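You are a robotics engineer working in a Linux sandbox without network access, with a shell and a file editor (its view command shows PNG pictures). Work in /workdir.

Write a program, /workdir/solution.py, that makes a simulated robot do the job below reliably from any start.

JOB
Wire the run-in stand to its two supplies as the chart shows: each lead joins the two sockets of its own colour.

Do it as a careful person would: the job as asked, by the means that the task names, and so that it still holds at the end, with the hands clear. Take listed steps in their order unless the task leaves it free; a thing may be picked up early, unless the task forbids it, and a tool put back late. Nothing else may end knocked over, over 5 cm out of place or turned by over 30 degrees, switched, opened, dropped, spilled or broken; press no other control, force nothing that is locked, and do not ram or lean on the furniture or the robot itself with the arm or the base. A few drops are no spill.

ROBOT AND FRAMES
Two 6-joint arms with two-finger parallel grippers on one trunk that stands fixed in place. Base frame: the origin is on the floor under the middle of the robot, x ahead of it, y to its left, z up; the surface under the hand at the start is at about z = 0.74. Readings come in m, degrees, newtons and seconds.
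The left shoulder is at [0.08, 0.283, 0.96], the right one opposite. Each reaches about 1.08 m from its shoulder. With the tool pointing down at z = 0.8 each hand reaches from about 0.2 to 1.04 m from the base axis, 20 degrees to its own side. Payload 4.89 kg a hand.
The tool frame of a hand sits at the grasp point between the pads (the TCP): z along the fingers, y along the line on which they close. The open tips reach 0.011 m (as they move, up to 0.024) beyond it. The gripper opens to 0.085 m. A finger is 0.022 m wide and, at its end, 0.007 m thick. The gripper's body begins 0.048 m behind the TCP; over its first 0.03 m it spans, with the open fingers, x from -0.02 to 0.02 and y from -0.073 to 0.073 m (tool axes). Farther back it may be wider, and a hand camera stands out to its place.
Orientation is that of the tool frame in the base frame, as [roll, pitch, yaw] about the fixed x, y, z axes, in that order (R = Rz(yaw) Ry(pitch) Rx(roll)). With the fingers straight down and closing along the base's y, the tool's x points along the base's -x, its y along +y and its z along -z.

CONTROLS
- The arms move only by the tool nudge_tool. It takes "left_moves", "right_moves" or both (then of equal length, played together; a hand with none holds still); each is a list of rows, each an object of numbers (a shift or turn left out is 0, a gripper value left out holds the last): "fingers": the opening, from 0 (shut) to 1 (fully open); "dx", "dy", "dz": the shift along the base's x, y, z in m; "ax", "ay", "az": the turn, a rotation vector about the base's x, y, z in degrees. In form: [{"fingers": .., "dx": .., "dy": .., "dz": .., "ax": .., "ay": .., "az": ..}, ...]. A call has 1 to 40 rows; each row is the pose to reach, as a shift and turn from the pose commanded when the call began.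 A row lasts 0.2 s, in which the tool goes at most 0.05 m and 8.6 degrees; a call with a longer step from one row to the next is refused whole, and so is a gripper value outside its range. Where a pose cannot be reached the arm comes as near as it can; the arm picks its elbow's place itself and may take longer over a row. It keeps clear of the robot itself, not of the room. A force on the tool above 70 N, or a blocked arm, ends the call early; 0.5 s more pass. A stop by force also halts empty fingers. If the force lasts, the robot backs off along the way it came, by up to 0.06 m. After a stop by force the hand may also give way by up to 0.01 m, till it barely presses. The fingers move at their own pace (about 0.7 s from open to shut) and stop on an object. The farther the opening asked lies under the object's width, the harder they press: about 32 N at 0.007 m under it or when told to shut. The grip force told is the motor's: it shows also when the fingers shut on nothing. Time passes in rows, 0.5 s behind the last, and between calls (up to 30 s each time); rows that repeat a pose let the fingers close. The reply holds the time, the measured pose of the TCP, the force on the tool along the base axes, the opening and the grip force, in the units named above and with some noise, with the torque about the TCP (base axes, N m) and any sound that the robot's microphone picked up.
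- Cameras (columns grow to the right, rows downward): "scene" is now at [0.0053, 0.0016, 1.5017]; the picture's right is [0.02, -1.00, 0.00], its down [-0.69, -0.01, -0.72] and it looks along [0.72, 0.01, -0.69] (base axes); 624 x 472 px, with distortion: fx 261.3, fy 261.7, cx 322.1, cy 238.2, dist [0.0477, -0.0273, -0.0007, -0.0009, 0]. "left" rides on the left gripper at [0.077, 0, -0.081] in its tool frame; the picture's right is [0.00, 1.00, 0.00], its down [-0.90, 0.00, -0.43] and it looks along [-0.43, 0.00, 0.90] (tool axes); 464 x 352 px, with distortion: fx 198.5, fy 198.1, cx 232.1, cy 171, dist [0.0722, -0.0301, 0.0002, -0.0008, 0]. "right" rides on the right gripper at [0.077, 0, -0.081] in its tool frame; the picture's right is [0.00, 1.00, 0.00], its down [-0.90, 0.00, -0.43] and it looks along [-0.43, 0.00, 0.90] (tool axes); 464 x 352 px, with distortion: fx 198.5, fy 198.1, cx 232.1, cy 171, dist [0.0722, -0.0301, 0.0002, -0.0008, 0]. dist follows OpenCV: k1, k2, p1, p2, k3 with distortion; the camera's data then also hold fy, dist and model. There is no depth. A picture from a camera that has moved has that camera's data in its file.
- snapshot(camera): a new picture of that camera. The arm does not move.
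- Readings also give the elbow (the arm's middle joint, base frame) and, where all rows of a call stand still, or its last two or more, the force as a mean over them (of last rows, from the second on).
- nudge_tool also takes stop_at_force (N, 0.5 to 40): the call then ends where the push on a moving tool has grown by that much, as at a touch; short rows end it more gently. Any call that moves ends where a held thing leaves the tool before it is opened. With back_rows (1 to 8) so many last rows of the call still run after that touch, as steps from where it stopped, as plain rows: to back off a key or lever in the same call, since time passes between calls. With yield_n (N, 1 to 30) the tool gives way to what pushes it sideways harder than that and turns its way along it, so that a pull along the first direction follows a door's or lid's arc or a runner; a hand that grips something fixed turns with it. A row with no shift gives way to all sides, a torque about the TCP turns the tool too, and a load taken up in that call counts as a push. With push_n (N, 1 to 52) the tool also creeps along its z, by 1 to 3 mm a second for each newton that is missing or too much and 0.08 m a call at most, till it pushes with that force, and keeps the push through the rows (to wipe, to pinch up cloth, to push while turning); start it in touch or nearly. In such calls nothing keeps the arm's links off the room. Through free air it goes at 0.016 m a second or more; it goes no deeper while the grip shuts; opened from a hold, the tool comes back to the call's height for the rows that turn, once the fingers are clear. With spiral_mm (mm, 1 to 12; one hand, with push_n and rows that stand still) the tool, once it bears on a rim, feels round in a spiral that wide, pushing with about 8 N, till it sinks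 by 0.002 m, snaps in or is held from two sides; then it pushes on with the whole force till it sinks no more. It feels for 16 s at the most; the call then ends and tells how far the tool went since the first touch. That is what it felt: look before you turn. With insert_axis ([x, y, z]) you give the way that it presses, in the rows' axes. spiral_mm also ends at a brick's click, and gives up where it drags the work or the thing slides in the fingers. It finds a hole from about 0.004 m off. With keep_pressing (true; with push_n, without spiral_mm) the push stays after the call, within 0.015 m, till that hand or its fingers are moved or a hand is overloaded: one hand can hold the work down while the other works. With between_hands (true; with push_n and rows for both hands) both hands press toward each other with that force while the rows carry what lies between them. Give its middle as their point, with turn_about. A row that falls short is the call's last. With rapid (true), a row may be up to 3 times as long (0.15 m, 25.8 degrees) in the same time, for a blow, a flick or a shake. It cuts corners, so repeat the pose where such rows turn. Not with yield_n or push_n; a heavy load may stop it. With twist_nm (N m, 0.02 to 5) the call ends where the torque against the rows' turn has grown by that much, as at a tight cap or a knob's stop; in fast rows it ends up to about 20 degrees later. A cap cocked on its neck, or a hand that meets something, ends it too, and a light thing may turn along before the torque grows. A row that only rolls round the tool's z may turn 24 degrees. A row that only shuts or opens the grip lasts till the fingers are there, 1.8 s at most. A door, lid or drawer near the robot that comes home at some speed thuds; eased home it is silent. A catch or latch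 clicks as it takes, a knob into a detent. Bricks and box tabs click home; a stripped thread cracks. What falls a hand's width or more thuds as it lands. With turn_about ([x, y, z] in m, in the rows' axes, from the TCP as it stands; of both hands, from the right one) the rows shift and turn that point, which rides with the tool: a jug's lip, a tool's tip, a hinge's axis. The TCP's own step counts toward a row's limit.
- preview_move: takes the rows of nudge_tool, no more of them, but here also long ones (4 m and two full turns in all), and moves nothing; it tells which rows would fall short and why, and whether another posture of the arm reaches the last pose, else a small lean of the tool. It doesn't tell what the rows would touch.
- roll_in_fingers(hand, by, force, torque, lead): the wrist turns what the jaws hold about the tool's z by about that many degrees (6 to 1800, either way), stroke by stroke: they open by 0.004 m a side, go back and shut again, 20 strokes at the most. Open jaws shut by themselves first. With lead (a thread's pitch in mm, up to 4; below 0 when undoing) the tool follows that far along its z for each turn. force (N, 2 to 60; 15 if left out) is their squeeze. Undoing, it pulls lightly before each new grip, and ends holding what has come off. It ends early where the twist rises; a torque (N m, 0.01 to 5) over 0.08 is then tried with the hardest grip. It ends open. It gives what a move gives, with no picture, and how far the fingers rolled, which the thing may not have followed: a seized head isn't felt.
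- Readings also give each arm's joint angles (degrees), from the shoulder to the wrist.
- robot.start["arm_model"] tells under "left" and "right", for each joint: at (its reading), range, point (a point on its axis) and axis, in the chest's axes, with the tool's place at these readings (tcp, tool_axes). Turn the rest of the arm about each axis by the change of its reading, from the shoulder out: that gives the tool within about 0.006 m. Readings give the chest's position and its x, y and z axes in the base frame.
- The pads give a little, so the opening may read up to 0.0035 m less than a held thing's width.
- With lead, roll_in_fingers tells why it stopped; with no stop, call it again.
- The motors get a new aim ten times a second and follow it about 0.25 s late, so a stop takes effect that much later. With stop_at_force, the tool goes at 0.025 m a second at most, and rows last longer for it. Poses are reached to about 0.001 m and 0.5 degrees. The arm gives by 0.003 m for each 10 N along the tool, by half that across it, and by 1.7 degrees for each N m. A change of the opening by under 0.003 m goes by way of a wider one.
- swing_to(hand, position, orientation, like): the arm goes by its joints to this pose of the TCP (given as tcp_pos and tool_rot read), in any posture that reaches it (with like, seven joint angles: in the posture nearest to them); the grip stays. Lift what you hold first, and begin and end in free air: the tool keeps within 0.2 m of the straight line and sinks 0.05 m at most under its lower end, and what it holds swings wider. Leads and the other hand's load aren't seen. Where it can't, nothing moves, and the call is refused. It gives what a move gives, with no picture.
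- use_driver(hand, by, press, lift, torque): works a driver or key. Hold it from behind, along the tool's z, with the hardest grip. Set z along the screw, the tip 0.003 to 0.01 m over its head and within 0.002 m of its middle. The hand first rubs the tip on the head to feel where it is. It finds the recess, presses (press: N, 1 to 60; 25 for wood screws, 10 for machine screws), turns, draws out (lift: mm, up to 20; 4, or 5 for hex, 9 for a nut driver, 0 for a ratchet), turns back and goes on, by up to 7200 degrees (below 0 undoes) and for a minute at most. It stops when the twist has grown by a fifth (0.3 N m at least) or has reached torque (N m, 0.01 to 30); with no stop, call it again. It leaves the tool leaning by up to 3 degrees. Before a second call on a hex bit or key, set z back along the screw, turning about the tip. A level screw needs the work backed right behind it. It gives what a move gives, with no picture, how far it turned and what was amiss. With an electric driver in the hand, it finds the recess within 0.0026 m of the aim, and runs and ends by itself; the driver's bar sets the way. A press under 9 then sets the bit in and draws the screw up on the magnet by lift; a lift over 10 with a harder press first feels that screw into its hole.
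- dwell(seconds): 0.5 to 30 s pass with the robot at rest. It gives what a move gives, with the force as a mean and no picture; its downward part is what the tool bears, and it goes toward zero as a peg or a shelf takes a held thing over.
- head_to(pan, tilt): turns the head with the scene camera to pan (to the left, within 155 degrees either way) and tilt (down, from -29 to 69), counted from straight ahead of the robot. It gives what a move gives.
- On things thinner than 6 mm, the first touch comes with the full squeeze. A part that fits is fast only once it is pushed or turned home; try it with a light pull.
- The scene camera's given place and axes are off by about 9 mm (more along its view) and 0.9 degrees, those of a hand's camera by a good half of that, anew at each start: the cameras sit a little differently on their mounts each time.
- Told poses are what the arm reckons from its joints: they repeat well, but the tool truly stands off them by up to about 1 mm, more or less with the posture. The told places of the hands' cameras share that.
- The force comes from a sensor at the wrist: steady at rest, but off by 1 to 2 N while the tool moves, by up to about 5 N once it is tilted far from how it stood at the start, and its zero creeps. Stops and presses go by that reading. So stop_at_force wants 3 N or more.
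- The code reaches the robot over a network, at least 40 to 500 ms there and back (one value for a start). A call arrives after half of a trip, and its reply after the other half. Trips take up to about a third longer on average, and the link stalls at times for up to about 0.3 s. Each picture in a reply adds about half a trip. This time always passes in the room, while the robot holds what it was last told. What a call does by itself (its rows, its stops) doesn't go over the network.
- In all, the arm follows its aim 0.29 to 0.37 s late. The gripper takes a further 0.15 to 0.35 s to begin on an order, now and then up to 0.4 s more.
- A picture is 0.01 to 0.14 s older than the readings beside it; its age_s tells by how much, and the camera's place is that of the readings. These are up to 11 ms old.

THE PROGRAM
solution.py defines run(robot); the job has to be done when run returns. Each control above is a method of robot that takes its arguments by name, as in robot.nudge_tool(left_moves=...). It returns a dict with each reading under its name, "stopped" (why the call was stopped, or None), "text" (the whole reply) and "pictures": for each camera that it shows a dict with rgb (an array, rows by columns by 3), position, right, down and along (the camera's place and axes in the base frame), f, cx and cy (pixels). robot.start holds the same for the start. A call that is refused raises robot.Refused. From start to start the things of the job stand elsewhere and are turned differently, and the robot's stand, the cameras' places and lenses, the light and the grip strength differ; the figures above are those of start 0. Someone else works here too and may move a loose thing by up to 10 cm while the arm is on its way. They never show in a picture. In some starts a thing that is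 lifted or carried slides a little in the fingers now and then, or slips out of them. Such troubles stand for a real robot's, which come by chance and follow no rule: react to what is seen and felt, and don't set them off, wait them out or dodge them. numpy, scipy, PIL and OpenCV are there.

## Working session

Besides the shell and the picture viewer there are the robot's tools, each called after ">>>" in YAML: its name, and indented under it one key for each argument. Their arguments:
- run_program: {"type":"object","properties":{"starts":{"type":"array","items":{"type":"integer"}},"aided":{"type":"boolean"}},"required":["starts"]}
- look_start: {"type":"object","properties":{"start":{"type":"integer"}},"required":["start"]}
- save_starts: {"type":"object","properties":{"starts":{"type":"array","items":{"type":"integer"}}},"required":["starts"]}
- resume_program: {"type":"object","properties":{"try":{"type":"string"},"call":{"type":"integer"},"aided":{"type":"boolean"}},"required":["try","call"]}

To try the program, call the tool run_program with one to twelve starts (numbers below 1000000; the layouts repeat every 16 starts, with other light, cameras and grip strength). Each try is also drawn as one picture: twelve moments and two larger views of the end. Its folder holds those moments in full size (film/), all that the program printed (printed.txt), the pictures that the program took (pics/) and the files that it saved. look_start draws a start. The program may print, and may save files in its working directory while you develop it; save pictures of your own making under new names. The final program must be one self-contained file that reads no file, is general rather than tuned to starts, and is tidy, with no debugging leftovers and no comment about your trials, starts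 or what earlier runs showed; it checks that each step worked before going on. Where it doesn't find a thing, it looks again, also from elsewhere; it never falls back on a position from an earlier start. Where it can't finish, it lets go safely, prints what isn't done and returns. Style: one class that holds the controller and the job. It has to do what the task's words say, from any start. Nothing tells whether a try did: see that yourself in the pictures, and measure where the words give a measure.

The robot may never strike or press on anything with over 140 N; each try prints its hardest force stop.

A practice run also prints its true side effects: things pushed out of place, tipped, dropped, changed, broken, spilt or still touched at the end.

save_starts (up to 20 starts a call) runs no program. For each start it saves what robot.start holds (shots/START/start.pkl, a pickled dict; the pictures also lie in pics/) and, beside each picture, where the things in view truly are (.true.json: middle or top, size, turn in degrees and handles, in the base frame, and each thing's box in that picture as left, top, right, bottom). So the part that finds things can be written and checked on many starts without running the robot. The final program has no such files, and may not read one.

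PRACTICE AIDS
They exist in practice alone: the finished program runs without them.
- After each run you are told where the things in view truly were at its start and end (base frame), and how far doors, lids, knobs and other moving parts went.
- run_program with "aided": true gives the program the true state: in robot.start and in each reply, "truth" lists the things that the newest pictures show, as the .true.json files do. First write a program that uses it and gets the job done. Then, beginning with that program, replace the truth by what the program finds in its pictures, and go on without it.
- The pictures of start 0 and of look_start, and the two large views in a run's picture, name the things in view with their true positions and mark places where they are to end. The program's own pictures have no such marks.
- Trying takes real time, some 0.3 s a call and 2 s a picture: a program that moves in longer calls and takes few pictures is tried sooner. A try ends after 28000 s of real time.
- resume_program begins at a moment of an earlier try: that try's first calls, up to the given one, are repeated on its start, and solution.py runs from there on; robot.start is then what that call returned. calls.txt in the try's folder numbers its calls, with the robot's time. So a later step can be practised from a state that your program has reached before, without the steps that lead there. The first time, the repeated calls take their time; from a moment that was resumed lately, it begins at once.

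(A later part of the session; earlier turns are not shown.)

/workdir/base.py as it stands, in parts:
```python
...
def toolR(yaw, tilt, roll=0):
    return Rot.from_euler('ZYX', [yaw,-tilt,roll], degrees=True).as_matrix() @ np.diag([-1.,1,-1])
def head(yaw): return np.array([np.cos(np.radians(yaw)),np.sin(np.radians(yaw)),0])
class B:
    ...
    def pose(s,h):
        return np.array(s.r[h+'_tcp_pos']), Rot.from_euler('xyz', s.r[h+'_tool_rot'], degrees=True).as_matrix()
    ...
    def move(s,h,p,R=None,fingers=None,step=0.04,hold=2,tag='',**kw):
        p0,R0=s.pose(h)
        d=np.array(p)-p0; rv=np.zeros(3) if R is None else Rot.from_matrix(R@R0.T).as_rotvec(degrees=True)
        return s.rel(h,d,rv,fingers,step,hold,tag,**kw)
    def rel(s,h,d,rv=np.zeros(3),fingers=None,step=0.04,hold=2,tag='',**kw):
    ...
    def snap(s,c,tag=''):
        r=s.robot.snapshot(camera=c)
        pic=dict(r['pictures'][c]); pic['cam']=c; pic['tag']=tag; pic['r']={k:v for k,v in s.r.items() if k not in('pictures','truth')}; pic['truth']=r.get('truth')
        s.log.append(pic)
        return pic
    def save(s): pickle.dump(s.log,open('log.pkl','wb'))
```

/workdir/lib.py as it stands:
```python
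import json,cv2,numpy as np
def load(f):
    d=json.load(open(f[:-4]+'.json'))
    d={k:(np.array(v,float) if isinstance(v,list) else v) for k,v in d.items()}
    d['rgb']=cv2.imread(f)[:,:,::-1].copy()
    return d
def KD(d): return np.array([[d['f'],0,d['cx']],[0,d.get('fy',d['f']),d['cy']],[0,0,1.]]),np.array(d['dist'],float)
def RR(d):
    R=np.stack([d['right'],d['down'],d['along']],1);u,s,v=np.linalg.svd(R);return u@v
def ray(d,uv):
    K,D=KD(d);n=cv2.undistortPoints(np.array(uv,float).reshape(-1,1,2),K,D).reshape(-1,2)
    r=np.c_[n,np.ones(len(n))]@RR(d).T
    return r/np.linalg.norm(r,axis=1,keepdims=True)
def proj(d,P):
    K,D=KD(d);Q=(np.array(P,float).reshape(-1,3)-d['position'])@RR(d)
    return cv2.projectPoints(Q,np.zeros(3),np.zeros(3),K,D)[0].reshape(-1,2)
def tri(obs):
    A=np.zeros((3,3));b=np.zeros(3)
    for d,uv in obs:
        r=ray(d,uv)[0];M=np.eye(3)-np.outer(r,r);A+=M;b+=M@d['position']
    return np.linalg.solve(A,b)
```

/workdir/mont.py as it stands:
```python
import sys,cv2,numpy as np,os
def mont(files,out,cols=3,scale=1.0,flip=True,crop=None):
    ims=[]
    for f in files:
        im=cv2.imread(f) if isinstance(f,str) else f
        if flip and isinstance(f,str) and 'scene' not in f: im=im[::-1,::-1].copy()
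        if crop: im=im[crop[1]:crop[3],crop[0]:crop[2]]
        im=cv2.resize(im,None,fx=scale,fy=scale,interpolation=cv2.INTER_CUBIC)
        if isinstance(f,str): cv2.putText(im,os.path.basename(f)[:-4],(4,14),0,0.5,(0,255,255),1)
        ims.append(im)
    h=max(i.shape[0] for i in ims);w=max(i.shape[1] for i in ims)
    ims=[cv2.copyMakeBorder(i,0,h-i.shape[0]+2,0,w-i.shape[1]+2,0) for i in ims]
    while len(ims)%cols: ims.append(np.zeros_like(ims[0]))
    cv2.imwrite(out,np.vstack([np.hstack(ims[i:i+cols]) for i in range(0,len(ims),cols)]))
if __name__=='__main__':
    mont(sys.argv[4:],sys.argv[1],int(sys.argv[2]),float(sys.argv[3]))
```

```bash
cd /workdir; ls runs/004_start1; head -12 runs/004_start1/printed.txt | cut -c1-250; cat > tmp/t.py <<'EOF'
import sys,pickle;sys.path.insert(0,'/workdir')
from lib import *
from mont import mont
from scipy.spatial.transform import Rotation as Rot
np.set_printoptions(precision=5,suppress=True,linewidth=200)
L=pickle.load(open('runs/004_start1/log.pkl','rb'))
for p in L:
    r=p['r'];R=Rot.from_euler('xyz',r['left_tool_rot'],degrees=True).as_matrix()
    print(p['tag'],R.T@(p['position']-r['left_tcp_pos']),R.T@p['along'],R.T@p['right'],p['age_s'])
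mont([p['rgb'][::-1,::-1,::-1].copy() for p in L],'tmp/a.png',4,1.0)
EOF
python3 tmp/t.py
```

```text
calls.txt
film
film.png
log.pkl
pics
printed.txt
solution.py
 2.3 [0.5001, -0.4497, 1.1] [180.0, -0.1, 180.0] F [-0.53, -0.17, 0.21] T [-0.09, 0.04, 0.02] gap 0.0853 0.2 None []
 4.6 [0.6339, 0.12, 0.9585] [179.8, 9.9, -179.9] F [0.62, -0.97, 0.18] T [0.1, 0.01, -0.01] gap 0.0853 0.0 None []
 7.0 [0.665, 0.1796, 0.9189] [-179.9, 14.8, 145.0] F [-0.12, -0.59, 0.2] T [0.12, -0.03, 0.01] gap 0.0853 0.2 None []
 10.5 [0.665, 0.0607, 0.9184] [-179.7, 15.2, -145.0] F [0.21, -0.24, 0.39] T [0.08, 0.04, 0.0] gap 0.0853 0.1 None []
 13.1 [0.5996, 0.1202, 0.85] [179.8, 45.0, -180.0] F [-0.19, -0.09, 1.75] T [0.03, 0.14, -0.03] gap 0.0853 0.0 None []
 15.3 [0.6394, 0.0626, 0.8806] [154.9, 25.2, 179.7] F [0.65, 0.14, 0.32] T [-0.02, 0.13, 0.02] gap 0.0853 0.1 None []
 18.2 [0.6396, 0.1767, 0.8802] [-154.9, 25.0, 179.9] F [-0.71, -0.71, 0.38] T [0.07, -0.09, 0.04] gap 0.0853 0.0 None []
 20.2 [0.679, 0.12, 0.8675] [180.0, 19.7, -179.6] F [0.44, -0.09, 0.24] T [0.06, -0.01, -0.02] gap 0.0853 0.0 None []
 23.0 [0.5594, 0.3802, 0.86] [-179.9, 0.1, 179.9] F [-0.28, 0.07, -0.26] T [0.07, 0.01, -0.02] gap 0.0853 0.1 None []
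 24.6 [0.5596, 0.3799, 0.86] [180.0, 0.1, 179.9] F [0.24, -0.48, 0.07] T [0.06, 0.02, -0.01] gap 0.0853 0.1 None []
 26.8 [0.5596, 0.3799, 0.86] [180.0, 0.1, 179.9] F [0.25, -0.51, 0.09] T [0.07, 0.05, 0.0] gap 0.0592 0.1 None []
 29.0 [0.5596, 0.3799, 0.86] [180.0, 0.1, 179.9] F [0.34, -0.63, 0.04] T [0.08, 0.05, 0.0] gap 0.0344 0.1 None []
cal [ 0.07771  0.00004 -0.08056] [-0.43143 -0.00166  0.90211] [-0.00215  1.       0.00072] 0.076
cal [ 0.07766 -0.00056 -0.08103] [-0.43067 -0.00142  0.90246] [-0.00203  1.00003  0.00065] 0.079
cal [ 0.07768  0.00008 -0.08059] [-0.43068 -0.00067  0.90261] [-0.00279  1.00003 -0.00065] 0.085
cal [ 0.07792 -0.00002 -0.08118] [-0.42971 -0.00195  0.9029 ] [-0.00156  1.       0.00151] 0.088
cal [ 0.07772 -0.00029 -0.08079] [-0.43167 -0.00138  0.90198] [-0.00141  1.00007  0.0008 ] 0.101
cal [ 0.07753  0.00024 -0.0811 ] [-0.43001  0.00017  0.90282] [-0.00143  0.99996 -0.0009 ] 0.072
cal [ 0.07761  0.0001  -0.08079] [-0.43031 -0.00045  0.90269] [-0.00218  1.00001 -0.0005 ] 0.074
fing [ 0.07716 -0.00003 -0.08063] [-0.43033 -0.00035  0.90265] [-0.00126  1.      -0.0002 ] 0.069
fing [ 0.07716 -0.00003 -0.08063] [-0.43043 -0.00045  0.90255] [-0.00126  1.      -0.0002 ] 0.095
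fing [ 0.07716 -0.00003 -0.08063] [-0.43033 -0.00045  0.90265] [-0.00126  1.      -0.0002 ] 0.084
fing [ 0.07716 -0.00003 -0.08063] [-0.43043 -0.00035  0.90255] [-0.00126  1.      -0.0002 ] 0.087
fing [ 0.07716 -0.00003 -0.08063] [-0.43043 -0.00035  0.90255] [-0.00126  1.      -0.0002 ] 0.085
above [ 0.07774  0.00018 -0.0807 ] [-0.43113 -0.00056  0.9023 ] [-0.00075  0.99997  0.00029] 0.083
near [ 0.07735  0.00013 -0.0806 ] [-0.43119 -0.00034  0.90221] [-0.00247  1.00001 -0.00069] 0.074
```

View /workdir/tmp/a.png

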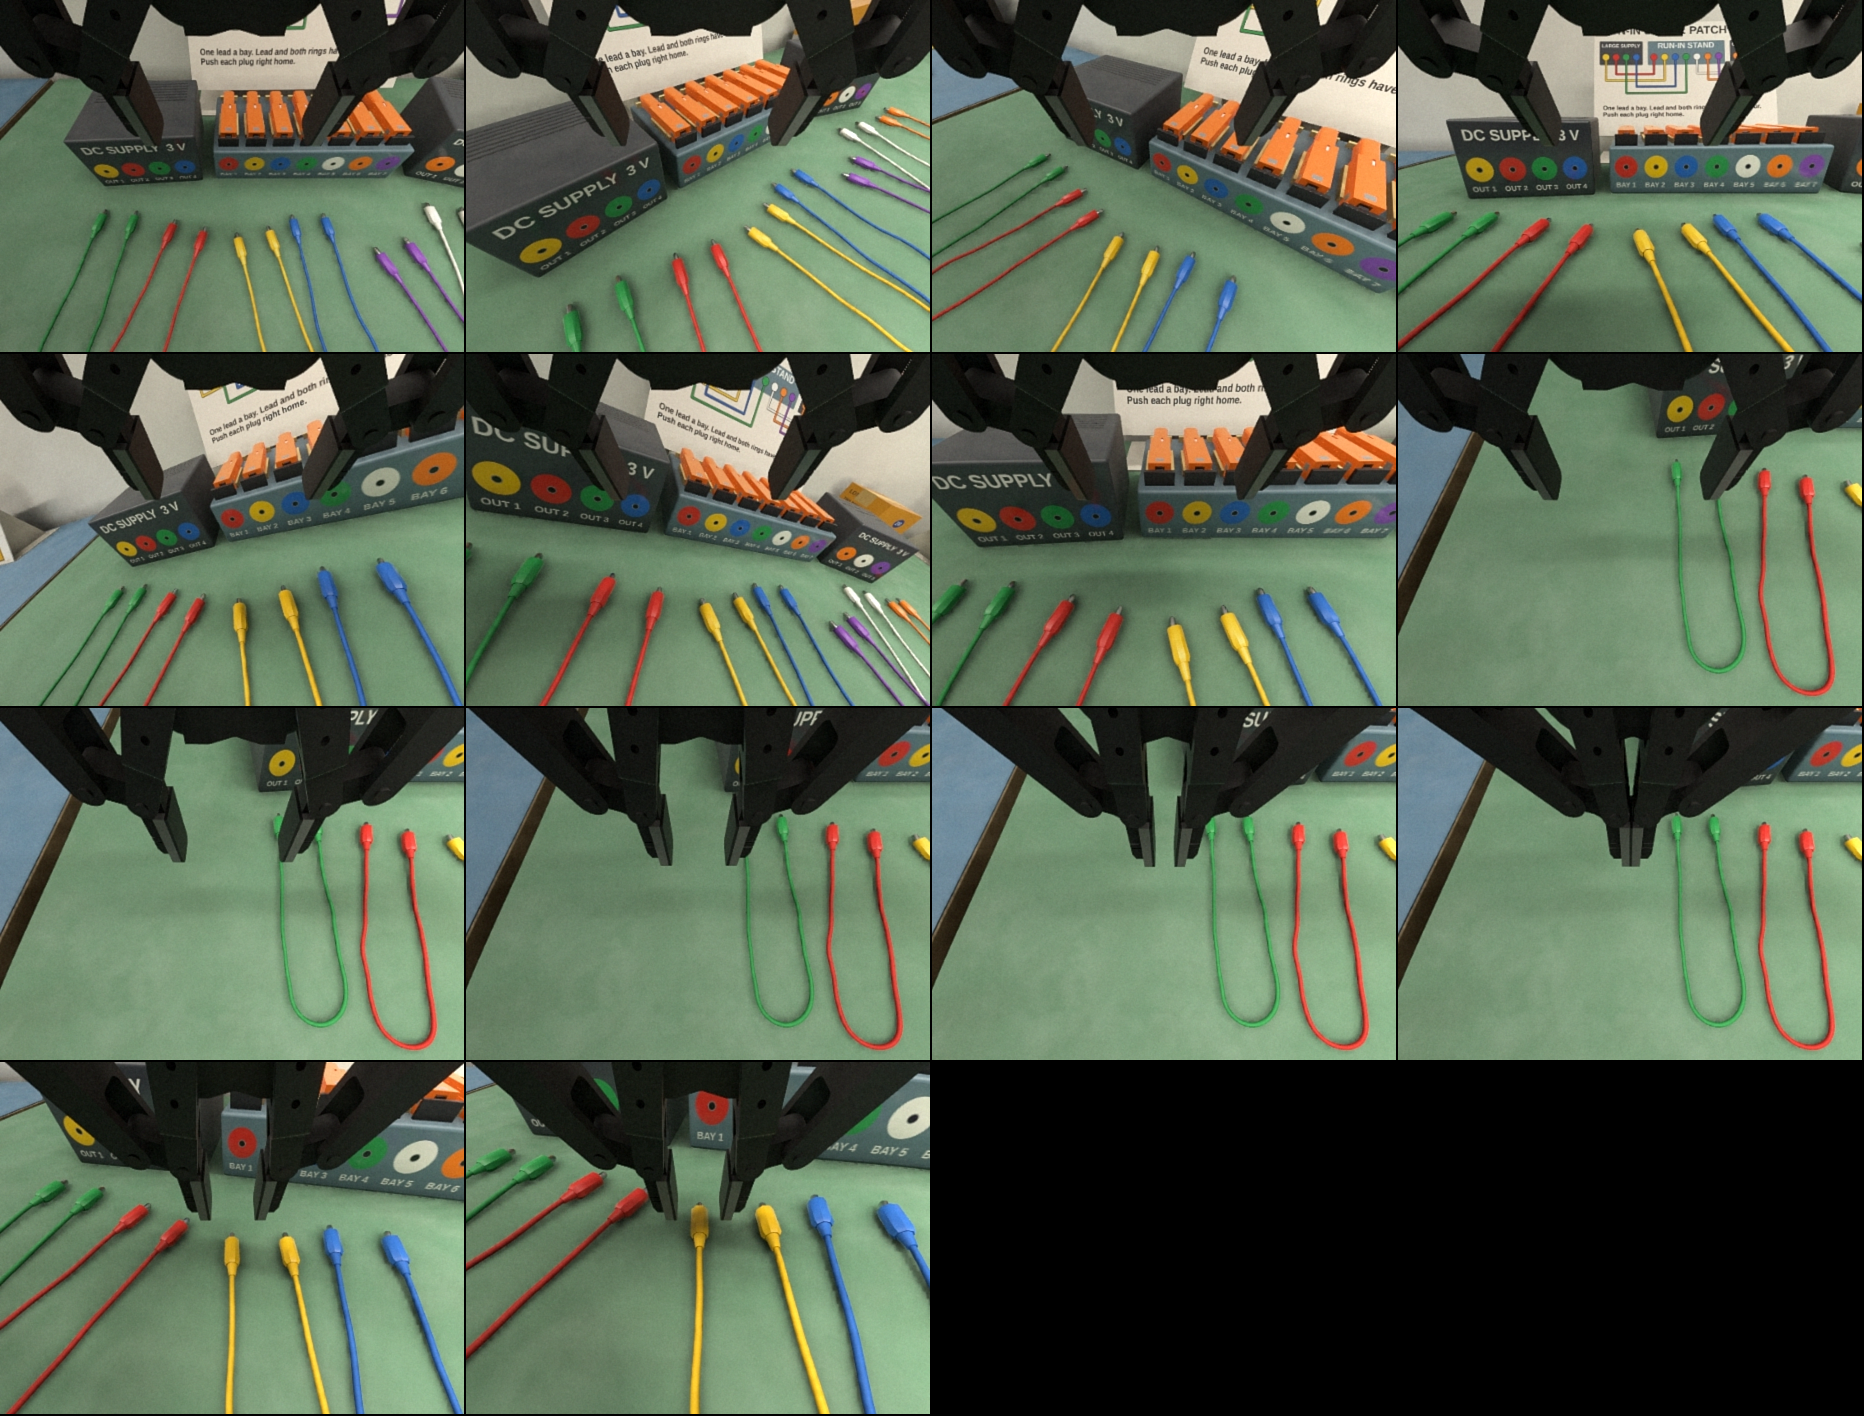

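```bash
cd /workdir; cat > tmp/ring.py <<'EOF'
import sys,pickle;sys.path.insert(0,'/workdir')
from lib import *
from scipy import ndimage as ndi
from scipy.optimize import least_squares
from scipy.spatial.transform import Rotation as Rot
np.set_printoptions(precision=5,suppress=True,linewidth=200)
def sample(im,uv):
    uv=np.asarray(uv,np.float32);sh=uv.shape[:-1]
    return cv2.remap(im,uv.reshape(-1,sh[-1],2),None,cv2.INTER_LINEAR,borderMode=cv2.BORDER_REPLICATE).reshape(*sh,-1)
def circ(c,yaw,r,n=32):
    t=np.arange(n)*2*np.pi/n;u=np.array([-np.sin(yaw),np.cos(yaw),0])
    return c+np.asarray(r)[:,None,None]*(np.cos(t)[:,None]*u+np.sin(t)[:,None]*np.array([0,0,1.]))
def rings(d,z=0.777):
    im=d['rgb'].astype(np.float32);v=im.max(2)
    out=[]
    resp=np.max([ndi.gaussian_filter(v,2*s)-ndi.gaussian_filter(v,s) for s in (1,2,3)],0)
    ys,xs=np.nonzero((resp==ndi.maximum_filter(resp,5))&(resp>5))
    R=ray(d,np.c_[xs,ys])
    for r,x,y in zip(R,xs,ys):
        if r[2]>-0.05 or r[0]<0.1: continue
        c=d['position']+r*(z-d['position'][2])/r[2]
        best=None
        for yaw in np.radians([-20,0,20]):
            P=circ(c,yaw,[0,0.007,0.011,0.018]);s=sample(im,proj(d,P).reshape(4,-1,2))
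            ring=s[1:3].reshape(-1,3);col=np.median(ring,0)
            spread=np.percentile(np.linalg.norm(ring-col,axis=1),90)
            con=np.percentile(np.linalg.norm(s[3]-col,axis=1),15)
            sc=min(con,col.max()-s[0].max())/(spread+4)
            if best is None or sc>best[0]: best=(sc,c,yaw,col,(x,y))
        if best[0]>1.2: out.append(best)
    return out
def refine(d,c,yaw):
    im=d['rgb'].astype(np.float32);rs=np.linspace(0.010,0.019,37)
    for it in range(3):
        P=circ(c,yaw,rs,48);uv=proj(d,P).reshape(len(rs),-1,2);s=sample(im,uv)
        a=s[:4].mean(0);b=s[-4:].mean(0);w=np.clip(((s-b)*(a-b)).sum(-1)/(((a-b)**2).sum(-1)+1e-6),-.2,1.2)
        r=rs[0]+np.trapezoid(w,rs,axis=0)
        t=np.arange(48)*2*np.pi/48;A=np.c_[np.ones(48),np.cos(t),np.sin(t),np.cos(2*t),np.sin(2*t)]
        k=np.linalg.lstsq(A,r,rcond=None)[0]
        c=c+k[1]*np.array([-np.sin(yaw),np.cos(yaw),0])+k[2]*np.array([0,0,1.])
    return c,k[0],np.std(r-A@k)
if __name__=='__main__':
    L=[p for p in pickle.load(open('runs/004_start1/log.pkl','rb'))]
    ys=[0.314,0.274,0.234,0.194,0.122,0.081,0.04,0,-0.04,-0.081,-0.121]
    obs=[]
    for i,d in enumerate(L):
        if i in (8,9,10,11): continue
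        for sc,c,yaw,col,xy in rings(d):
            j=np.argmin(np.abs(np.array(ys)-c[1]))
            if abs(ys[j]-c[1])>0.012 or abs(c[0]-0.75)>0.03: print('other',i,sc,c);continue
            c2,r,e=refine(d,c,np.radians(3 if j<4 else -1))
            if e<0.0003: obs.append((i,j,proj(d,c2)[0],r,c2))
    print(len(obs),np.mean([o[3] for o in obs]))
    def cam(d,x):
        R=RR(d);e=dict(d);R2=R@Rot.from_rotvec(x[3:6]).as_matrix();e['position']=d['position']+R@x[:3];e['right'],e['down'],e['along']=R2.T
        e['f']=d['f']*(1+x[6]);e['fy']=d['fy']*(1+x[6]);e['cx']=d['cx']+x[7];e['cy']=d['cy']+x[8];return e
    for free in (0,1):
        def res(x):
            x=x.copy()
            if not free:x[6:9]=0
            X=x[9:].reshape(-1,3);C={i:cam(L[i],x) for i in set(o[0] for o in obs)}
            return np.concatenate([proj(C[i],X[j])[0]-uv for i,j,uv,_,_ in obs])
        x0=np.r_[np.zeros(9),np.array([[0.75,y,0.777] for y in ys]).ravel()]
        s=least_squares(res,x0,x_scale='jac')
        print('rms',np.sqrt(np.mean(s.fun**2)),s.x[:3],np.degrees(s.x[3:6]),s.x[6:9],'tool',RR(L[7])@s.x[:3]);X=s.x[9:].reshape(-1,3);print(X);print(np.linalg.norm(np.diff(X,axis=0),axis=1))
        f=s.fun.reshape(-1,2)
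        for i in sorted(set(o[0] for o in obs)):
            m=np.array([o[0]==i for o in obs]);print(i,m.sum(),f[m].mean(0),f[m].std(0))
EOF
python3 tmp/ring.py
```

```text
other 0 5.689844 [ 0.74944 -0.201    0.777  ]
other 1 7.856504 [ 0.73745 -0.23656  0.777  ]
other 5 3.0848563 [ 0.72515 -0.27649  0.777  ]
other 5 8.277384 [ 0.73641 -0.23788  0.777  ]
other 5 7.127748 [ 0.75083 -0.20445  0.777  ]
69 0.015683926807223688
rms 0.06846725011887903 [ 0.00055  0.0008  -0.0045 ] [-0.54591 -0.02569  0.01151] [-61913.13889   2060.39581 -27191.69269] tool [-0.00122  0.00055  0.00441]
[[ 0.73912  0.31538  0.78159]
 [ 0.74219  0.2755   0.78158]
 [ 0.74517  0.23532  0.7816 ]
 [ 0.74827  0.19535  0.78155]
 [ 0.75437  0.12509  0.78139]
 [ 0.7543   0.08294  0.78136]
 [ 0.75418  0.04095  0.78151]
 [ 0.75407 -0.00094  0.78133]
 [ 0.75416 -0.04278  0.78121]
 [ 0.75418 -0.08462  0.78119]
 [ 0.75403 -0.1264   0.7814 ]]
[0.04    0.04029 0.04009 0.07052 0.04215 0.04199 0.0419  0.04183 0.04184 0.04178]
0 11 [-0.01727 -0.00784] [0.02923 0.04049]
1 8 [0.02113 0.02622] [0.05211 0.05634]
2 8 [0.03951 0.05215] [0.03571 0.04053]
3 11 [0.03634 0.00936] [0.05505 0.09151]
4 8 [ 0.00528 -0.10725] [0.04709 0.03632]
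5 9 [ 0.0027  -0.02935] [0.06909 0.05278]
6 10 [-0.04752  0.01926] [0.06253 0.03435]
7 2 [0.10582 0.06761] [0.06712 0.01333]
12 2 [-0.11283  0.03548] [0.01897 0.09383]
rms 0.05627775336477772 [ 0.00066  0.00088 -0.00434] [-0.54216 -0.25754  0.06145] [-0.00058 -0.75559  0.02517] tool [-0.00108  0.00067  0.0043 ]
[[ 0.73947  0.31499  0.7815 ]
 [ 0.74236  0.27517  0.78162]
 [ 0.74526  0.23514  0.78164]
 [ 0.74831  0.19528  0.7816 ]
 [ 0.75439  0.12511  0.78141]
 [ 0.7543   0.08295  0.78137]
 [ 0.75415  0.04089  0.78152]
 [ 0.75399 -0.00112  0.78135]
 [ 0.75392 -0.04305  0.7814 ]
 [ 0.75394 -0.08506  0.78128]
 [ 0.75397 -0.1273   0.78129]]
[0.03992 0.04014 0.03998 0.07043 0.04216 0.04206 0.04201 0.04194 0.04201 0.04224]
0 11 [-0.02155 -0.00241] [0.02983 0.0431 ]
1 8 [0.01296 0.03444] [0.05766 0.06851]
2 8 [0.01362 0.04079] [0.04579 0.0436 ]
3 11 [0.03006 0.01838] [0.05485 0.04937]
4 8 [-0.01371 -0.09214] [0.02882 0.02996]
5 9 [-0.00981 -0.02602] [0.06294 0.05469]
6 10 [-0.01406  0.0184 ] [0.04745 0.03203]
7 2 [0.03755 0.04233] [0.01435 0.03924]
12 2 [-0.02139 -0.0374 ] [0.02167 0.02151]
```

```bash
cd /workdir; cat base.py - > solution.py <<'EOF'
def run(robot):
    b=B(robot); h='left'
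    R=toolR(13,15);c=np.array([0.631,0.109,0.746]); a=head(13)
    p=c-a*0.0065+[0,0,0.022]
    b.move(h,p,R,step=0.005); b.snap(h,'down')
    b.rel(h,[0,0,0],fingers=0,hold=1,tag='shut'); b.snap(h,'shut')
    z0=b.pose(h)[0][2]
    b.rel(h,[0,0,0.04],step=0.015,tag='lift'); b.snap(h,'lift')
    S=np.array([0.7543,0.0829,0.7815]);a=head(0);R=toolR(0,15)
    off=np.array([0,0,z0-0.746])-a*0.0295
    b.move(h,S+off-a*0.015,R,step=0.02,tag='pre'); b.snap(h,'pre')
    b.move(h,S+off-a*0.004,R,step=0.02,tag='pre2'); b.snap(h,'pre2')
    for i in range(12):
        b.rel(h,a*0.0015,tag='in',hold=2)
        if i%3==2: b.snap(h,'in')
        if b.r[h+'_mean force'][0]<-20: break
    b.snap(h,'end')
    b.save()
EOF
```

```text
(no output)
```

>>> resume_program:
  try: "runs/004_start1"
  call: 39
  aided: true

```text
start 1: the program ran to its end; ended at 77 s after 27 calls; force stops 0; side effects: ri yellow lead a is still touched; picture: runs/005_start1/film.png
truly, at the start (base frame, m): green lead middle [0.546, 0.301, 0.742]; green plug middle [0.669, 0.319, 0.746], turned -93.0 degrees; green plug middle [0.667, 0.271, 0.746], turned -93.0 degrees; red lead middle [0.528, 0.22, 0.742]; red plug middle [0.653, 0.212, 0.746], turned -105.0 degrees; red plug middle [0.64, 0.166, 0.746], turned -105.0 degrees; yellow lead middle [0.517, 0.06, 0.742]; yellow plug middle [0.631, 0.109, 0.746], turned -77.0 degrees; yellow plug middle [0.641, 0.062, 0.746], turned -77.0 degrees; blue lead middle [0.539, -0.004, 0.742]; blue plug middle [0.66, 0.027, 0.746], turned -87.0 degrees; blue plug middle [0.662, -0.021, 0.746], turned -87.0 degrees; purple lead middle [0.503, -0.141, 0.744]; purple plug middle [0.612, -0.083, 0.746], turned -72.0 degrees; purple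 plug middle [0.626, -0.127, 0.746], turned -79.0 degrees; white lead middle [0.558, -0.185, 0.742]
truly, at the end (base frame, m): green lead middle [0.546, 0.301, 0.742]; green plug middle [0.669, 0.319, 0.746], turned -93.0 degrees; green plug middle [0.667, 0.271, 0.746], turned -93.0 degrees; red lead middle [0.528, 0.22, 0.742]; red plug middle [0.653, 0.212, 0.746], turned -105.0 degrees; red plug middle [0.64, 0.166, 0.746], turned -105.0 degrees; yellow lead middle [0.586, 0.092, 0.752]; yellow plug middle [0.742, 0.084, 0.782], turned -90.0 degrees; yellow plug middle [0.642, 0.061, 0.746], turned -68.0 degrees; blue lead middle [0.539, -0.004, 0.742]; blue plug middle [0.66, 0.027, 0.746], turned -87.0 degrees; blue plug middle [0.662, -0.021, 0.746], turned -87.0 degrees; purple lead middle [0.503, -0.141, 0.744]; purple plug middle [0.612, -0.083, 0.746], turned -72.0 degrees; purple plug middle [0.626, -0.127, 0.746], turned -79.0 degrees; white lead middle [0.558, -0.185, 0.742]
 53.6 [0.6251, 0.1073, 0.7671] [180.0, 15.3, -167.1] F [0.13, -0.32, 0.37] T [0.04, 0.03, 0.01] gap 0.0281 0.1 None []
shut 55.2 [0.6252, 0.1072, 0.7671] [180.0, 15.3, -167.1] F [0.08, -0.43, 0.41] T [0.04, 0.01, 0.01] gap 0.012 34.1 None []
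lift 57.0 [0.6251, 0.1073, 0.8072] [180.0, 15.3, -167.1] F [-0.04, -0.68, -0.19] T [0.14, -0.02, 0.0] gap 0.012 34.5 None []
pre 59.3 [0.7092, 0.0831, 0.8032] [-179.9, 14.8, -179.8] F [0.33, -0.44, 0.09] T [0.05, 0.02, 0.01] gap 0.012 35.1 None []
pre2 60.7 [0.721, 0.0829, 0.8024] [179.6, 15.3, 179.5] F [0.02, -0.36, -0.09] T [0.08, -0.04, 0.0] gap 0.012 34.7 None []
in 62.1 [0.7227, 0.0827, 0.8023] [179.6, 15.3, 179.6] F [-0.36, -0.48, 0.15] T [0.07, -0.05, 0.0] gap 0.012 35.0 None []
in 63.4 [0.7238, 0.0828, 0.8023] [179.6, 15.3, 179.6] F [-0.26, -0.36, 0.28] T [0.05, -0.02, 0.01] gap 0.012 34.7 None []
in 64.7 [0.7261, 0.0828, 0.8024] [179.6, 15.3, 179.6] F [-0.2, -0.15, 0.13] T [0.04, -0.01, 0.01] gap 0.012 35.0 None []
in 66.2 [0.7267, 0.0833, 0.803] [179.5, 15.3, 179.6] F [-1.36, 1.59, 1.15] T [0.1, -0.01, 0.05] gap 0.012 34.7 None []
in 67.5 [0.7281, 0.0835, 0.8031] [179.6, 15.2, 179.6] F [-2.31, 0.64, 0.53] T [0.03, -0.05, 0.01] gap 0.012 34.8 None []
in 68.8 [0.7296, 0.0834, 0.803] [179.7, 15.1, 179.9] F [-4.22, 1.77, 2.05] T [0.11, -0.04, 0.08] gap 0.012 34.3 None []
in 70.2 [0.7304, 0.0833, 0.8029] [179.8, 15.1, 179.8] F [-5.23, 0.62, 2.75] T [0.04, -0.05, 0.02] gap 0.012 35.1 None []
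in 71.5 [0.7316, 0.0834, 0.8031] [179.6, 15.0, 179.9] F [-7.84, 2.83, 3.4] T [0.11, 0.02, 0.07] gap 0.012 34.6 None []
in 72.8 [0.7319, 0.0834, 0.8029] [179.7, 15.0, 179.8] F [-9.04, 0.8, 3.76] T [0.09, 0.09, 0.04] gap 0.012 35.5 None []
in 74.2 [0.7343, 0.0832, 0.803] [179.7, 15.0, 179.9] F [-7.12, 2.82, 3.14] T [0.09, 0.03, 0.06] gap 0.012 34.4 None []
in 75.6 [0.7358, 0.0836, 0.8032] [179.8, 15.0, 179.8] F [-7.38, 0.78, 2.57] T [0.01, 0.04, 0.0] gap 0.012 34.5 None ['heard: snap']
in 76.9 [0.7363, 0.0835, 0.8032] [179.6, 14.9, 179.9] F [-10.33, 3.01, 3.31] T [0.09, 0.03, 0.09] gap 0.012 34.7 None []
```

```bash
cd /workdir; cat > show.py <<'EOF'
import sys,pickle,cv2,numpy as np
from mont import mont
L=pickle.load(open(sys.argv[1]+'/log.pkl','rb'))
cols=int(sys.argv[2]);sc=float(sys.argv[3]);crop=eval(sys.argv[4]) if len(sys.argv)>4 else None
idx=eval(sys.argv[5]) if len(sys.argv)>5 else range(len(L))
ims=[]
for i in idx:
    p=L[i];im=p['rgb'][:,:,::-1]
    if p['cam']!='scene': im=im[::-1,::-1]
    if crop: im=im[crop[1]:crop[3],crop[0]:crop[2]]
    im=cv2.resize(im.copy(),None,fx=sc,fy=sc,interpolation=cv2.INTER_CUBIC)
    cv2.putText(im,f"{i} {p['tag']}",(4,14),0,0.5,(0,255,255),1);ims.append(im)
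mont(ims,'tmp/a.png',cols,1.0)
EOF
python3 show.py runs/005_start1 5 3 "(177,50,287,230)"
```

```text
(no output)
```

View /workdir/tmp/a.png

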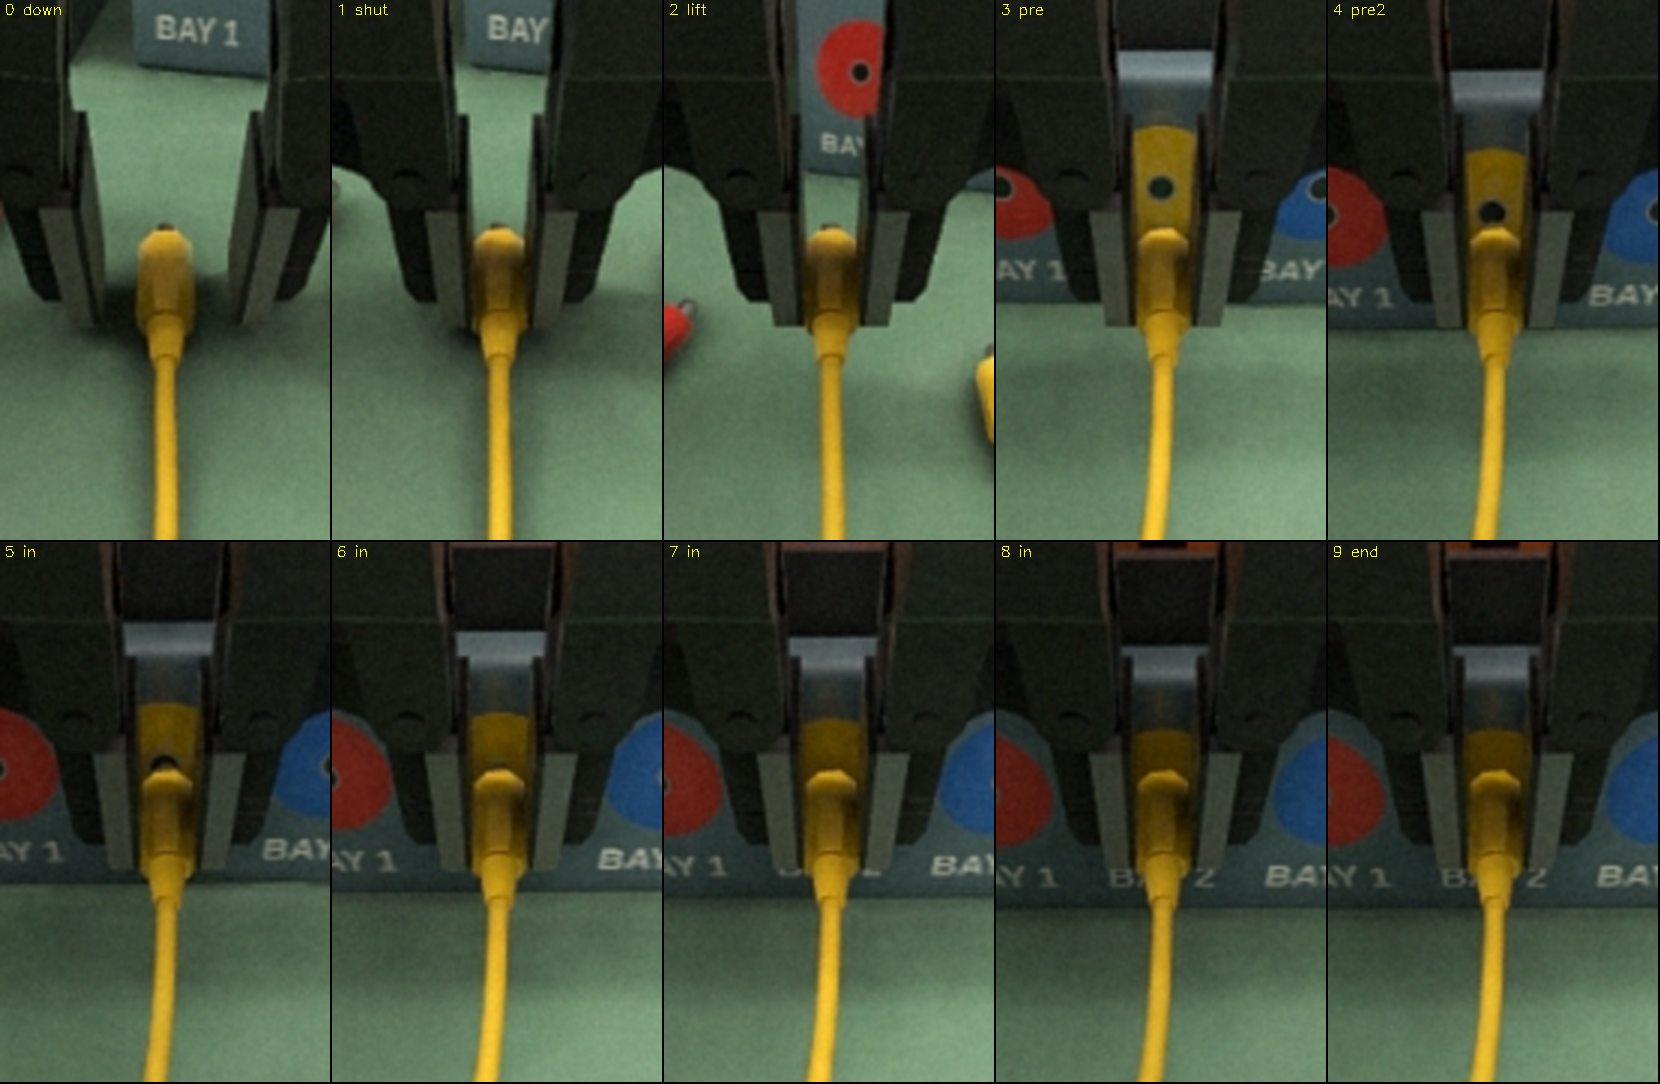

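```bash
cd /workdir; tail -3 runs/005_start1/calls.txt; cat base.py - > solution.py <<'EOF'
def run(robot):
    b=B(robot); h='left'
    a=head(0);R=toolR(0,15)
    for i in range(4):
        b.rel(h,a*0.001,tag='more',hold=2)
        if b.r[h+'_mean force'][0]<-25: break
    for i in range(8):
        b.rel(h,-a*0.0015,tag='pull',hold=2)
    P=np.array([0.719,0.0835,0.8032])
    for dy,dz in [(0,0),(0.001,0),(0.002,0),(0,0.001),(0,-0.0015),(0,0.002),(0.003,0)]:
        b.rel(h,-a*0.014,step=0.005,hold=0)
        b.move(h,P+[0,dy,dz],R,tag=f'== {dy} {dz}')
        b.rel(h,a*0.022,step=0.002,stop_at_force=15,tag='push')
        b.rel(h,[0,0,0],tag='rest')
    b.rel(h,-a*0.014,step=0.005,hold=0)
    b.move(h,P+[0.004,0.003,0.001],R,tag=f'== spiral')
    r=b.rel(h,[0,0,0],push_n=16,spiral_mm=5,insert_axis=[1,0,0],tag='spiral')
    print(r['text'])
    b.rel(h,[0,0,0],tag='rest')
    b.snap(h,'end')
    b.save()
EOF
```

```text
64 76.9 s nudge_tool
65 76.9 s snapshot
66 77.1 s snapshot
```

>>> resume_program:
  try: "runs/005_start1"
  call: 66
  aided: true

```text
start 1: the program ran to its end; ended at 155 s after 45 calls; force stops 0; side effects: ri yellow lead a is still touched; picture: runs/006_start1/film.png
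truly, at the start (base frame, m): green lead middle [0.546, 0.301, 0.742]; green plug middle [0.669, 0.319, 0.746], turned -93.0 degrees; green plug middle [0.667, 0.271, 0.746], turned -93.0 degrees; red lead middle [0.528, 0.22, 0.742]; red plug middle [0.653, 0.212, 0.746], turned -105.0 degrees; red plug middle [0.64, 0.166, 0.746], turned -105.0 degrees; yellow lead middle [0.517, 0.06, 0.742]; yellow plug middle [0.631, 0.109, 0.746], turned -77.0 degrees; yellow plug middle [0.641, 0.062, 0.746], turned -77.0 degrees; blue lead middle [0.539, -0.004, 0.742]; blue plug middle [0.66, 0.027, 0.746], turned -87.0 degrees; blue plug middle [0.662, -0.021, 0.746], turned -87.0 degrees; purple lead middle [0.503, -0.141, 0.744]; purple plug middle [0.612, -0.083, 0.746], turned -72.0 degrees; purple plug middle [0.626, -0.127, 0.746], turned -79.0 degrees; white lead middle [0.558, -0.185, 0.742]
truly, at the end (base frame, m): green lead middle [0.546, 0.301, 0.742]; green plug middle [0.669, 0.319, 0.746], turned -93.0 degrees; green plug middle [0.667, 0.271, 0.746], turned -93.0 degrees; red lead middle [0.528, 0.22, 0.742]; red plug middle [0.653, 0.212, 0.746], turned -105.0 degrees; red plug middle [0.64, 0.166, 0.746], turned -105.0 degrees; yellow lead middle [0.587, 0.1, 0.752]; yellow plug middle [0.739, 0.084, 0.783], turned -90.0 degrees; yellow plug middle [0.643, 0.061, 0.746], turned -70.0 degrees; blue lead middle [0.539, -0.004, 0.742]; blue plug middle [0.66, 0.027, 0.746], turned -87.0 degrees; blue plug middle [0.662, -0.021, 0.746], turned -87.0 degrees; purple lead middle [0.503, -0.141, 0.744]; purple plug middle [0.612, -0.083, 0.746], turned -72.0 degrees; purple plug middle [0.626, -0.127, 0.746], turned -79.0 degrees; white lead middle [0.558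, -0.185, 0.742]
.91] T [0.03, 0.19, 0.03] gap 0.012 34.7 None []
 138.3 [0.7269, 0.0837, 0.8039] [180.0, 14.9, 179.9] F [0.5, -0.9, -4.7] T [0.06, 0.11, -0.02] gap 0.012 34.7 None ['heard: pop']
== 0.003 0 139.6 [0.7193, 0.0865, 0.8047] [180.0, 15.1, 179.9] F [-0.09, -0.37, 0.21] T [0.1, 0.01, 0.02] gap 0.012 35.3 None []
push 142.9 [0.7365, 0.0839, 0.8037] [-179.7, 14.3, 179.7] F [-13.85, -4.13, 0.79] T [-0.06, 0.16, -0.06] gap 0.012 35.2 None ['heard: snap']
rest 144.2 [0.7365, 0.0839, 0.8037] [-179.7, 14.3, 179.7] F [-13.86, -4.08, 0.83] T [-0.06, 0.17, -0.05] gap 0.012 34.7 None []
 145.5 [0.7271, 0.084, 0.8037] [-179.7, 15.0, 179.7] F [0.1, -5.5, -2.2] T [0.02, 0.06, -0.13] gap 0.012 34.5 None ['heard: pop']
== spiral 147.0 [0.7232, 0.0894, 0.8053] [179.8, 14.9, -179.4] F [-0.37, -0.47, 0.22] T [0.06, -0.02, -0.01] gap 0.012 35.1 None []
spiral 153.4 [0.7336, 0.084, 0.8039] [-177.8, 14.6, -178.9] F [-7.05, -0.75, 0.41] T [0.01, -0.15, -0.01] gap 0.012 34.6 stopped in row 3 (left hand): it sank and bears again, or is held from two sides; the commanded pose is now the measured one ['the left tool went since the first touch: [0.0062, -0.0048, -0.002]', 'stopped in row 3 (left hand): it sank and bears again, or is held from two sides; the commanded pose is now the measured one']
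clock: 153.4
left_tcp_pos: [0.7336, 0.084, 0.8039]
left_tool_rot: [-177.8, 14.6, -178.9]
left_contact_force: [2.2, -0.3, -0.4]
left_mean force: [-7.05, -0.75, 0.41]
left_wrist_torque: [0.01, -0.15, -0.01]
left_finger_gap: 0.012
left_gripper_force: 34.6
left_joint angles: [17.0, 43.0, 0.0, 88.2, 145.9, 92.4, 17.5]
left_elbow: [0.3351, 0.3278, 1.271]
right_tcp_pos: [0.5003, -0.4498, 1.1]
right_tool_rot: [180.0, -0.1, 180.0]
right_contact_force: [0.0, 0.8, 0.0]
right_mean force: [0.03, 0.41, 0.19]
right_wrist_torque: [-0.11, -0.01, 0.02]
right_finger_gap: 0.0853
right_gripper_force: 0.0
right_joint angles: [-21.5, -9.5, 0.0, 104.9, 95.4, 90.0, -21.5]
right_elbow: [-0.0019, -0.388, 1.3789]
left joints allow a turn about the tool's z of: [190.0, -150.0]
the left tool went since the first touch: [0.0062, -0.0048, -0.002]
chest position: [0.0, -0.0001, 0.96]
chest axes: [[1.0, 0.0, -0.0001], [0.0, 1.0, 0.0], [0.0001, 0.0, 1.0]]
head pan, tilt: [0.2, 49.2]
stopped in row 3 (left hand): it sank and bears again, or is held from two sides; the commanded pose is now the measured one
rest 154.7 [0.7336, 0.084, 0.8038] [-177.8, 14.7, -178.9] F [2.37, -0.38, -0.56] T [0.03, -0.19, -0.02] gap 0.012 34.6 None []
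```

```bash
cd /workdir; head -41 runs/006_start1/printed.txt | cut -c1-190
```

```text
more 78.4 [0.7363, 0.0832, 0.8031] [179.7, 14.7, 179.8] F [-14.18, 1.07, 3.91] T [0.1, 0.09, 0.07] gap 0.012 34.3 None []
more 79.7 [0.7363, 0.0832, 0.8031] [179.7, 14.6, 179.8] F [-17.13, 1.17, 4.46] T [0.1, 0.12, 0.08] gap 0.012 35.3 None []
more 81.1 [0.7364, 0.0832, 0.8031] [179.7, 14.5, 179.8] F [-19.83, 1.5, 4.94] T [0.1, 0.15, 0.09] gap 0.012 34.3 None []
more 82.4 [0.7364, 0.0832, 0.8031] [179.7, 14.3, 179.8] F [-22.77, 1.78, 5.2] T [0.08, 0.28, 0.08] gap 0.012 34.9 None []
pull 83.7 [0.7364, 0.0832, 0.803] [179.7, 14.5, 179.8] F [-17.54, 1.12, 4.22] T [0.07, 0.18, 0.08] gap 0.012 35.2 None []
pull 85.0 [0.7363, 0.0832, 0.803] [179.7, 14.7, 179.8] F [-14.1, 0.7, 3.56] T [0.07, 0.15, 0.07] gap 0.012 35.0 None []
pull 86.3 [0.7363, 0.0832, 0.8029] [179.8, 14.8, 179.9] F [-11.04, 0.41, 3.12] T [0.12, 0.16, 0.06] gap 0.012 34.8 None []
pull 87.7 [0.7362, 0.0833, 0.8028] [179.8, 15.1, 179.9] F [-5.39, -0.16, 2.26] T [0.04, 0.08, 0.02] gap 0.012 34.3 None []
pull 89.0 [0.7361, 0.0833, 0.8028] [179.8, 15.1, 179.8] F [-0.96, -0.76, -0.15] T [0.04, 0.01, 0.01] gap 0.012 34.9 None []
pull 90.3 [0.736, 0.0832, 0.8027] [179.7, 15.5, 179.9] F [5.65, 1.11, -0.72] T [0.09, -0.11, 0.05] gap 0.012 34.8 None []
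pull 91.6 [0.735, 0.0834, 0.8027] [179.8, 15.5, 179.8] F [6.82, -1.13, -0.6] T [0.06, -0.15, -0.03] gap 0.012 35.3 None []
pull 93.0 [0.7331, 0.0834, 0.8026] [179.7, 15.5, 179.9] F [6.99, 1.12, -0.24] T [0.09, -0.14, 0.03] gap 0.012 34.7 None []
 94.3 [0.717, 0.0832, 0.8028] [179.8, 15.2, 179.8] F [-0.3, -0.3, -0.2] T [0.06, -0.05, -0.01] gap 0.012 34.1 None ['heard: pop']
== 0 0 95.6 [0.7193, 0.0832, 0.8027] [179.8, 15.2, 179.8] F [-0.01, -0.15, -0.08] T [0.01, -0.01, 0.01] gap 0.012 35.2 None []
push 98.7 [0.7366, 0.0833, 0.8031] [179.8, 14.5, 179.9] F [-15.02, 0.77, 3.02] T [0.02, -0.06, 0.01] gap 0.012 35.0 stopped in row 13 (left hand): the force on the tool changed by as much as
rest 100.0 [0.7365, 0.0833, 0.8031] [179.7, 14.5, 179.9] F [-0.82, -0.62, 0.02] T [0.05, -0.07, 0.03] gap 0.012 34.8 None []
 101.3 [0.7229, 0.0833, 0.8031] [179.7, 14.5, 179.8] F [0.3, -0.3, 0.1] T [0.07, 0.05, -0.01] gap 0.012 35.5 None ['heard: pop']
== 0.001 0 102.6 [0.7185, 0.0844, 0.803] [179.7, 15.0, 179.8] F [-0.15, -0.33, -0.01] T [0.08, -0.03, 0.01] gap 0.012 34.8 None []
push 105.9 [0.7364, 0.0836, 0.8032] [179.8, 14.5, 179.8] F [-12.84, -2.36, 2.09] T [0.07, 0.11, 0.0] gap 0.012 34.7 None ['heard: snap']
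rest 107.2 [0.7364, 0.0836, 0.8032] [179.8, 14.5, 179.8] F [-12.9, -2.36, 2.09] T [0.04, 0.1, -0.01] gap 0.012 34.5 None []
 108.5 [0.7271, 0.0837, 0.8028] [179.9, 15.1, 179.7] F [0.3, -3.2, 0.3] T [0.04, 0.0, -0.09] gap 0.012 35.0 None ['heard: pop']
== 0.002 0 109.9 [0.7187, 0.086, 0.8036] [179.9, 15.1, -179.8] F [0.08, -0.36, 0.19] T [0.08, 0.05, 0.0] gap 0.012 34.6 None []
push 113.2 [0.7365, 0.0838, 0.8029] [-179.4, 14.5, -179.8] F [-12.02, -6.55, 2.15] T [-0.06, 0.1, -0.1] gap 0.012 34.7 None ['heard: snap']
rest 114.5 [0.7365, 0.0838, 0.8029] [-179.4, 14.5, -179.8] F [-12.06, -6.33, 2.14] T [-0.07, 0.12, -0.1] gap 0.012 34.8 None []
 116.7 [0.7265, 0.0862, 0.8031] [-179.8, 15.0, -179.6] F [-0.1, -0.2, 0.3] T [0.03, -0.01, 0.01] gap 0.012 34.8 None ['heard: pop']
== 0 0.001 118.9 [0.7194, 0.0829, 0.8039] [179.7, 15.0, 179.8] F [0.07, -0.3, 0.19] T [0.08, 0.04, 0.02] gap 0.012 34.6 None []
push 122.1 [0.7365, 0.0834, 0.8039] [179.7, 14.3, 179.8] F [-14.72, 0.49, 1.44] T [0.03, -0.03, 0.02] gap 0.012 34.8 stopped in row 13 (left hand): the force on the tool changed by as much a
rest 123.4 [0.7365, 0.0834, 0.8038] [179.7, 14.3, 179.8] F [-0.84, -0.63, 0.23] T [0.06, -0.03, 0.02] gap 0.012 34.9 None []
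 124.7 [0.7228, 0.0835, 0.8038] [179.6, 14.3, 179.8] F [-0.1, -0.2, -0.2] T [0.06, -0.01, -0.01] gap 0.012 34.7 None ['heard: pop']
== 0 -0.0015 126.0 [0.7195, 0.0833, 0.8014] [-179.8, 14.8, 179.9] F [0.05, -0.33, 0.25] T [0.08, 0.03, 0.01] gap 0.012 35.0 None []
push 128.4 [0.7301, 0.0834, 0.8031] [180.0, 15.1, 179.9] F [1.6, -0.4, 3.3] T [0.1, -0.18, 0.01] gap 0.012 34.9 stopped in row 9 (left hand): the force on the tool changed by as much as was 
rest 129.8 [0.73, 0.0834, 0.8029] [-179.9, 15.4, 179.9] F [1.75, -0.47, 2.51] T [0.09, -0.21, 0.01] gap 0.012 34.5 None []
 131.1 [0.7148, 0.0834, 0.8011] [180.0, 15.1, 179.9] F [-0.2, -0.4, 0.0] T [0.06, -0.04, 0.01] gap 0.012 35.0 None []
== 0 0.002 132.4 [0.7192, 0.0835, 0.8055] [180.0, 15.1, 179.9] F [-0.39, -0.02, 0.05] T [0.02, -0.07, 0.0] gap 0.012 35.2 None []
push 135.7 [0.7368, 0.0833, 0.8039] [180.0, 14.3, 179.9] F [-13.42, 0.35, -0.89] T [0.03, 0.18, 0.01] gap 0.012 35.1 None ['heard: snap']
rest 137.0 [0.7368, 0.0833, 0.8039] [180.0, 14.3, 179.9] F [-13.59, 0.36, -0.91] T [0.03, 0.19, 0.03] gap 0.012 34.7 None []
 138.3 [0.7269, 0.0837, 0.8039] [180.0, 14.9, 179.9] F [0.5, -0.9, -4.7] T [0.06, 0.11, -0.02] gap 0.012 34.7 None ['heard: pop']
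== 0.003 0 139.6 [0.7193, 0.0865, 0.8047] [180.0, 15.1, 179.9] F [-0.09, -0.37, 0.21] T [0.1, 0.01, 0.02] gap 0.012 35.3 None []
push 142.9 [0.7365, 0.0839, 0.8037] [-179.7, 14.3, 179.7] F [-13.85, -4.13, 0.79] T [-0.06, 0.16, -0.06] gap 0.012 35.2 None ['heard: snap']
rest 144.2 [0.7365, 0.0839, 0.8037] [-179.7, 14.3, 179.7] F [-13.86, -4.08, 0.83] T [-0.06, 0.17, -0.05] gap 0.012 34.7 None []
 145.5 [0.7271, 0.084, 0.8037] [-179.7, 15.0, 179.7] F [0.1, -5.5, -2.2] T [0.02, 0.06, -0.13] gap 0.012 34.5 None ['heard: pop']
```

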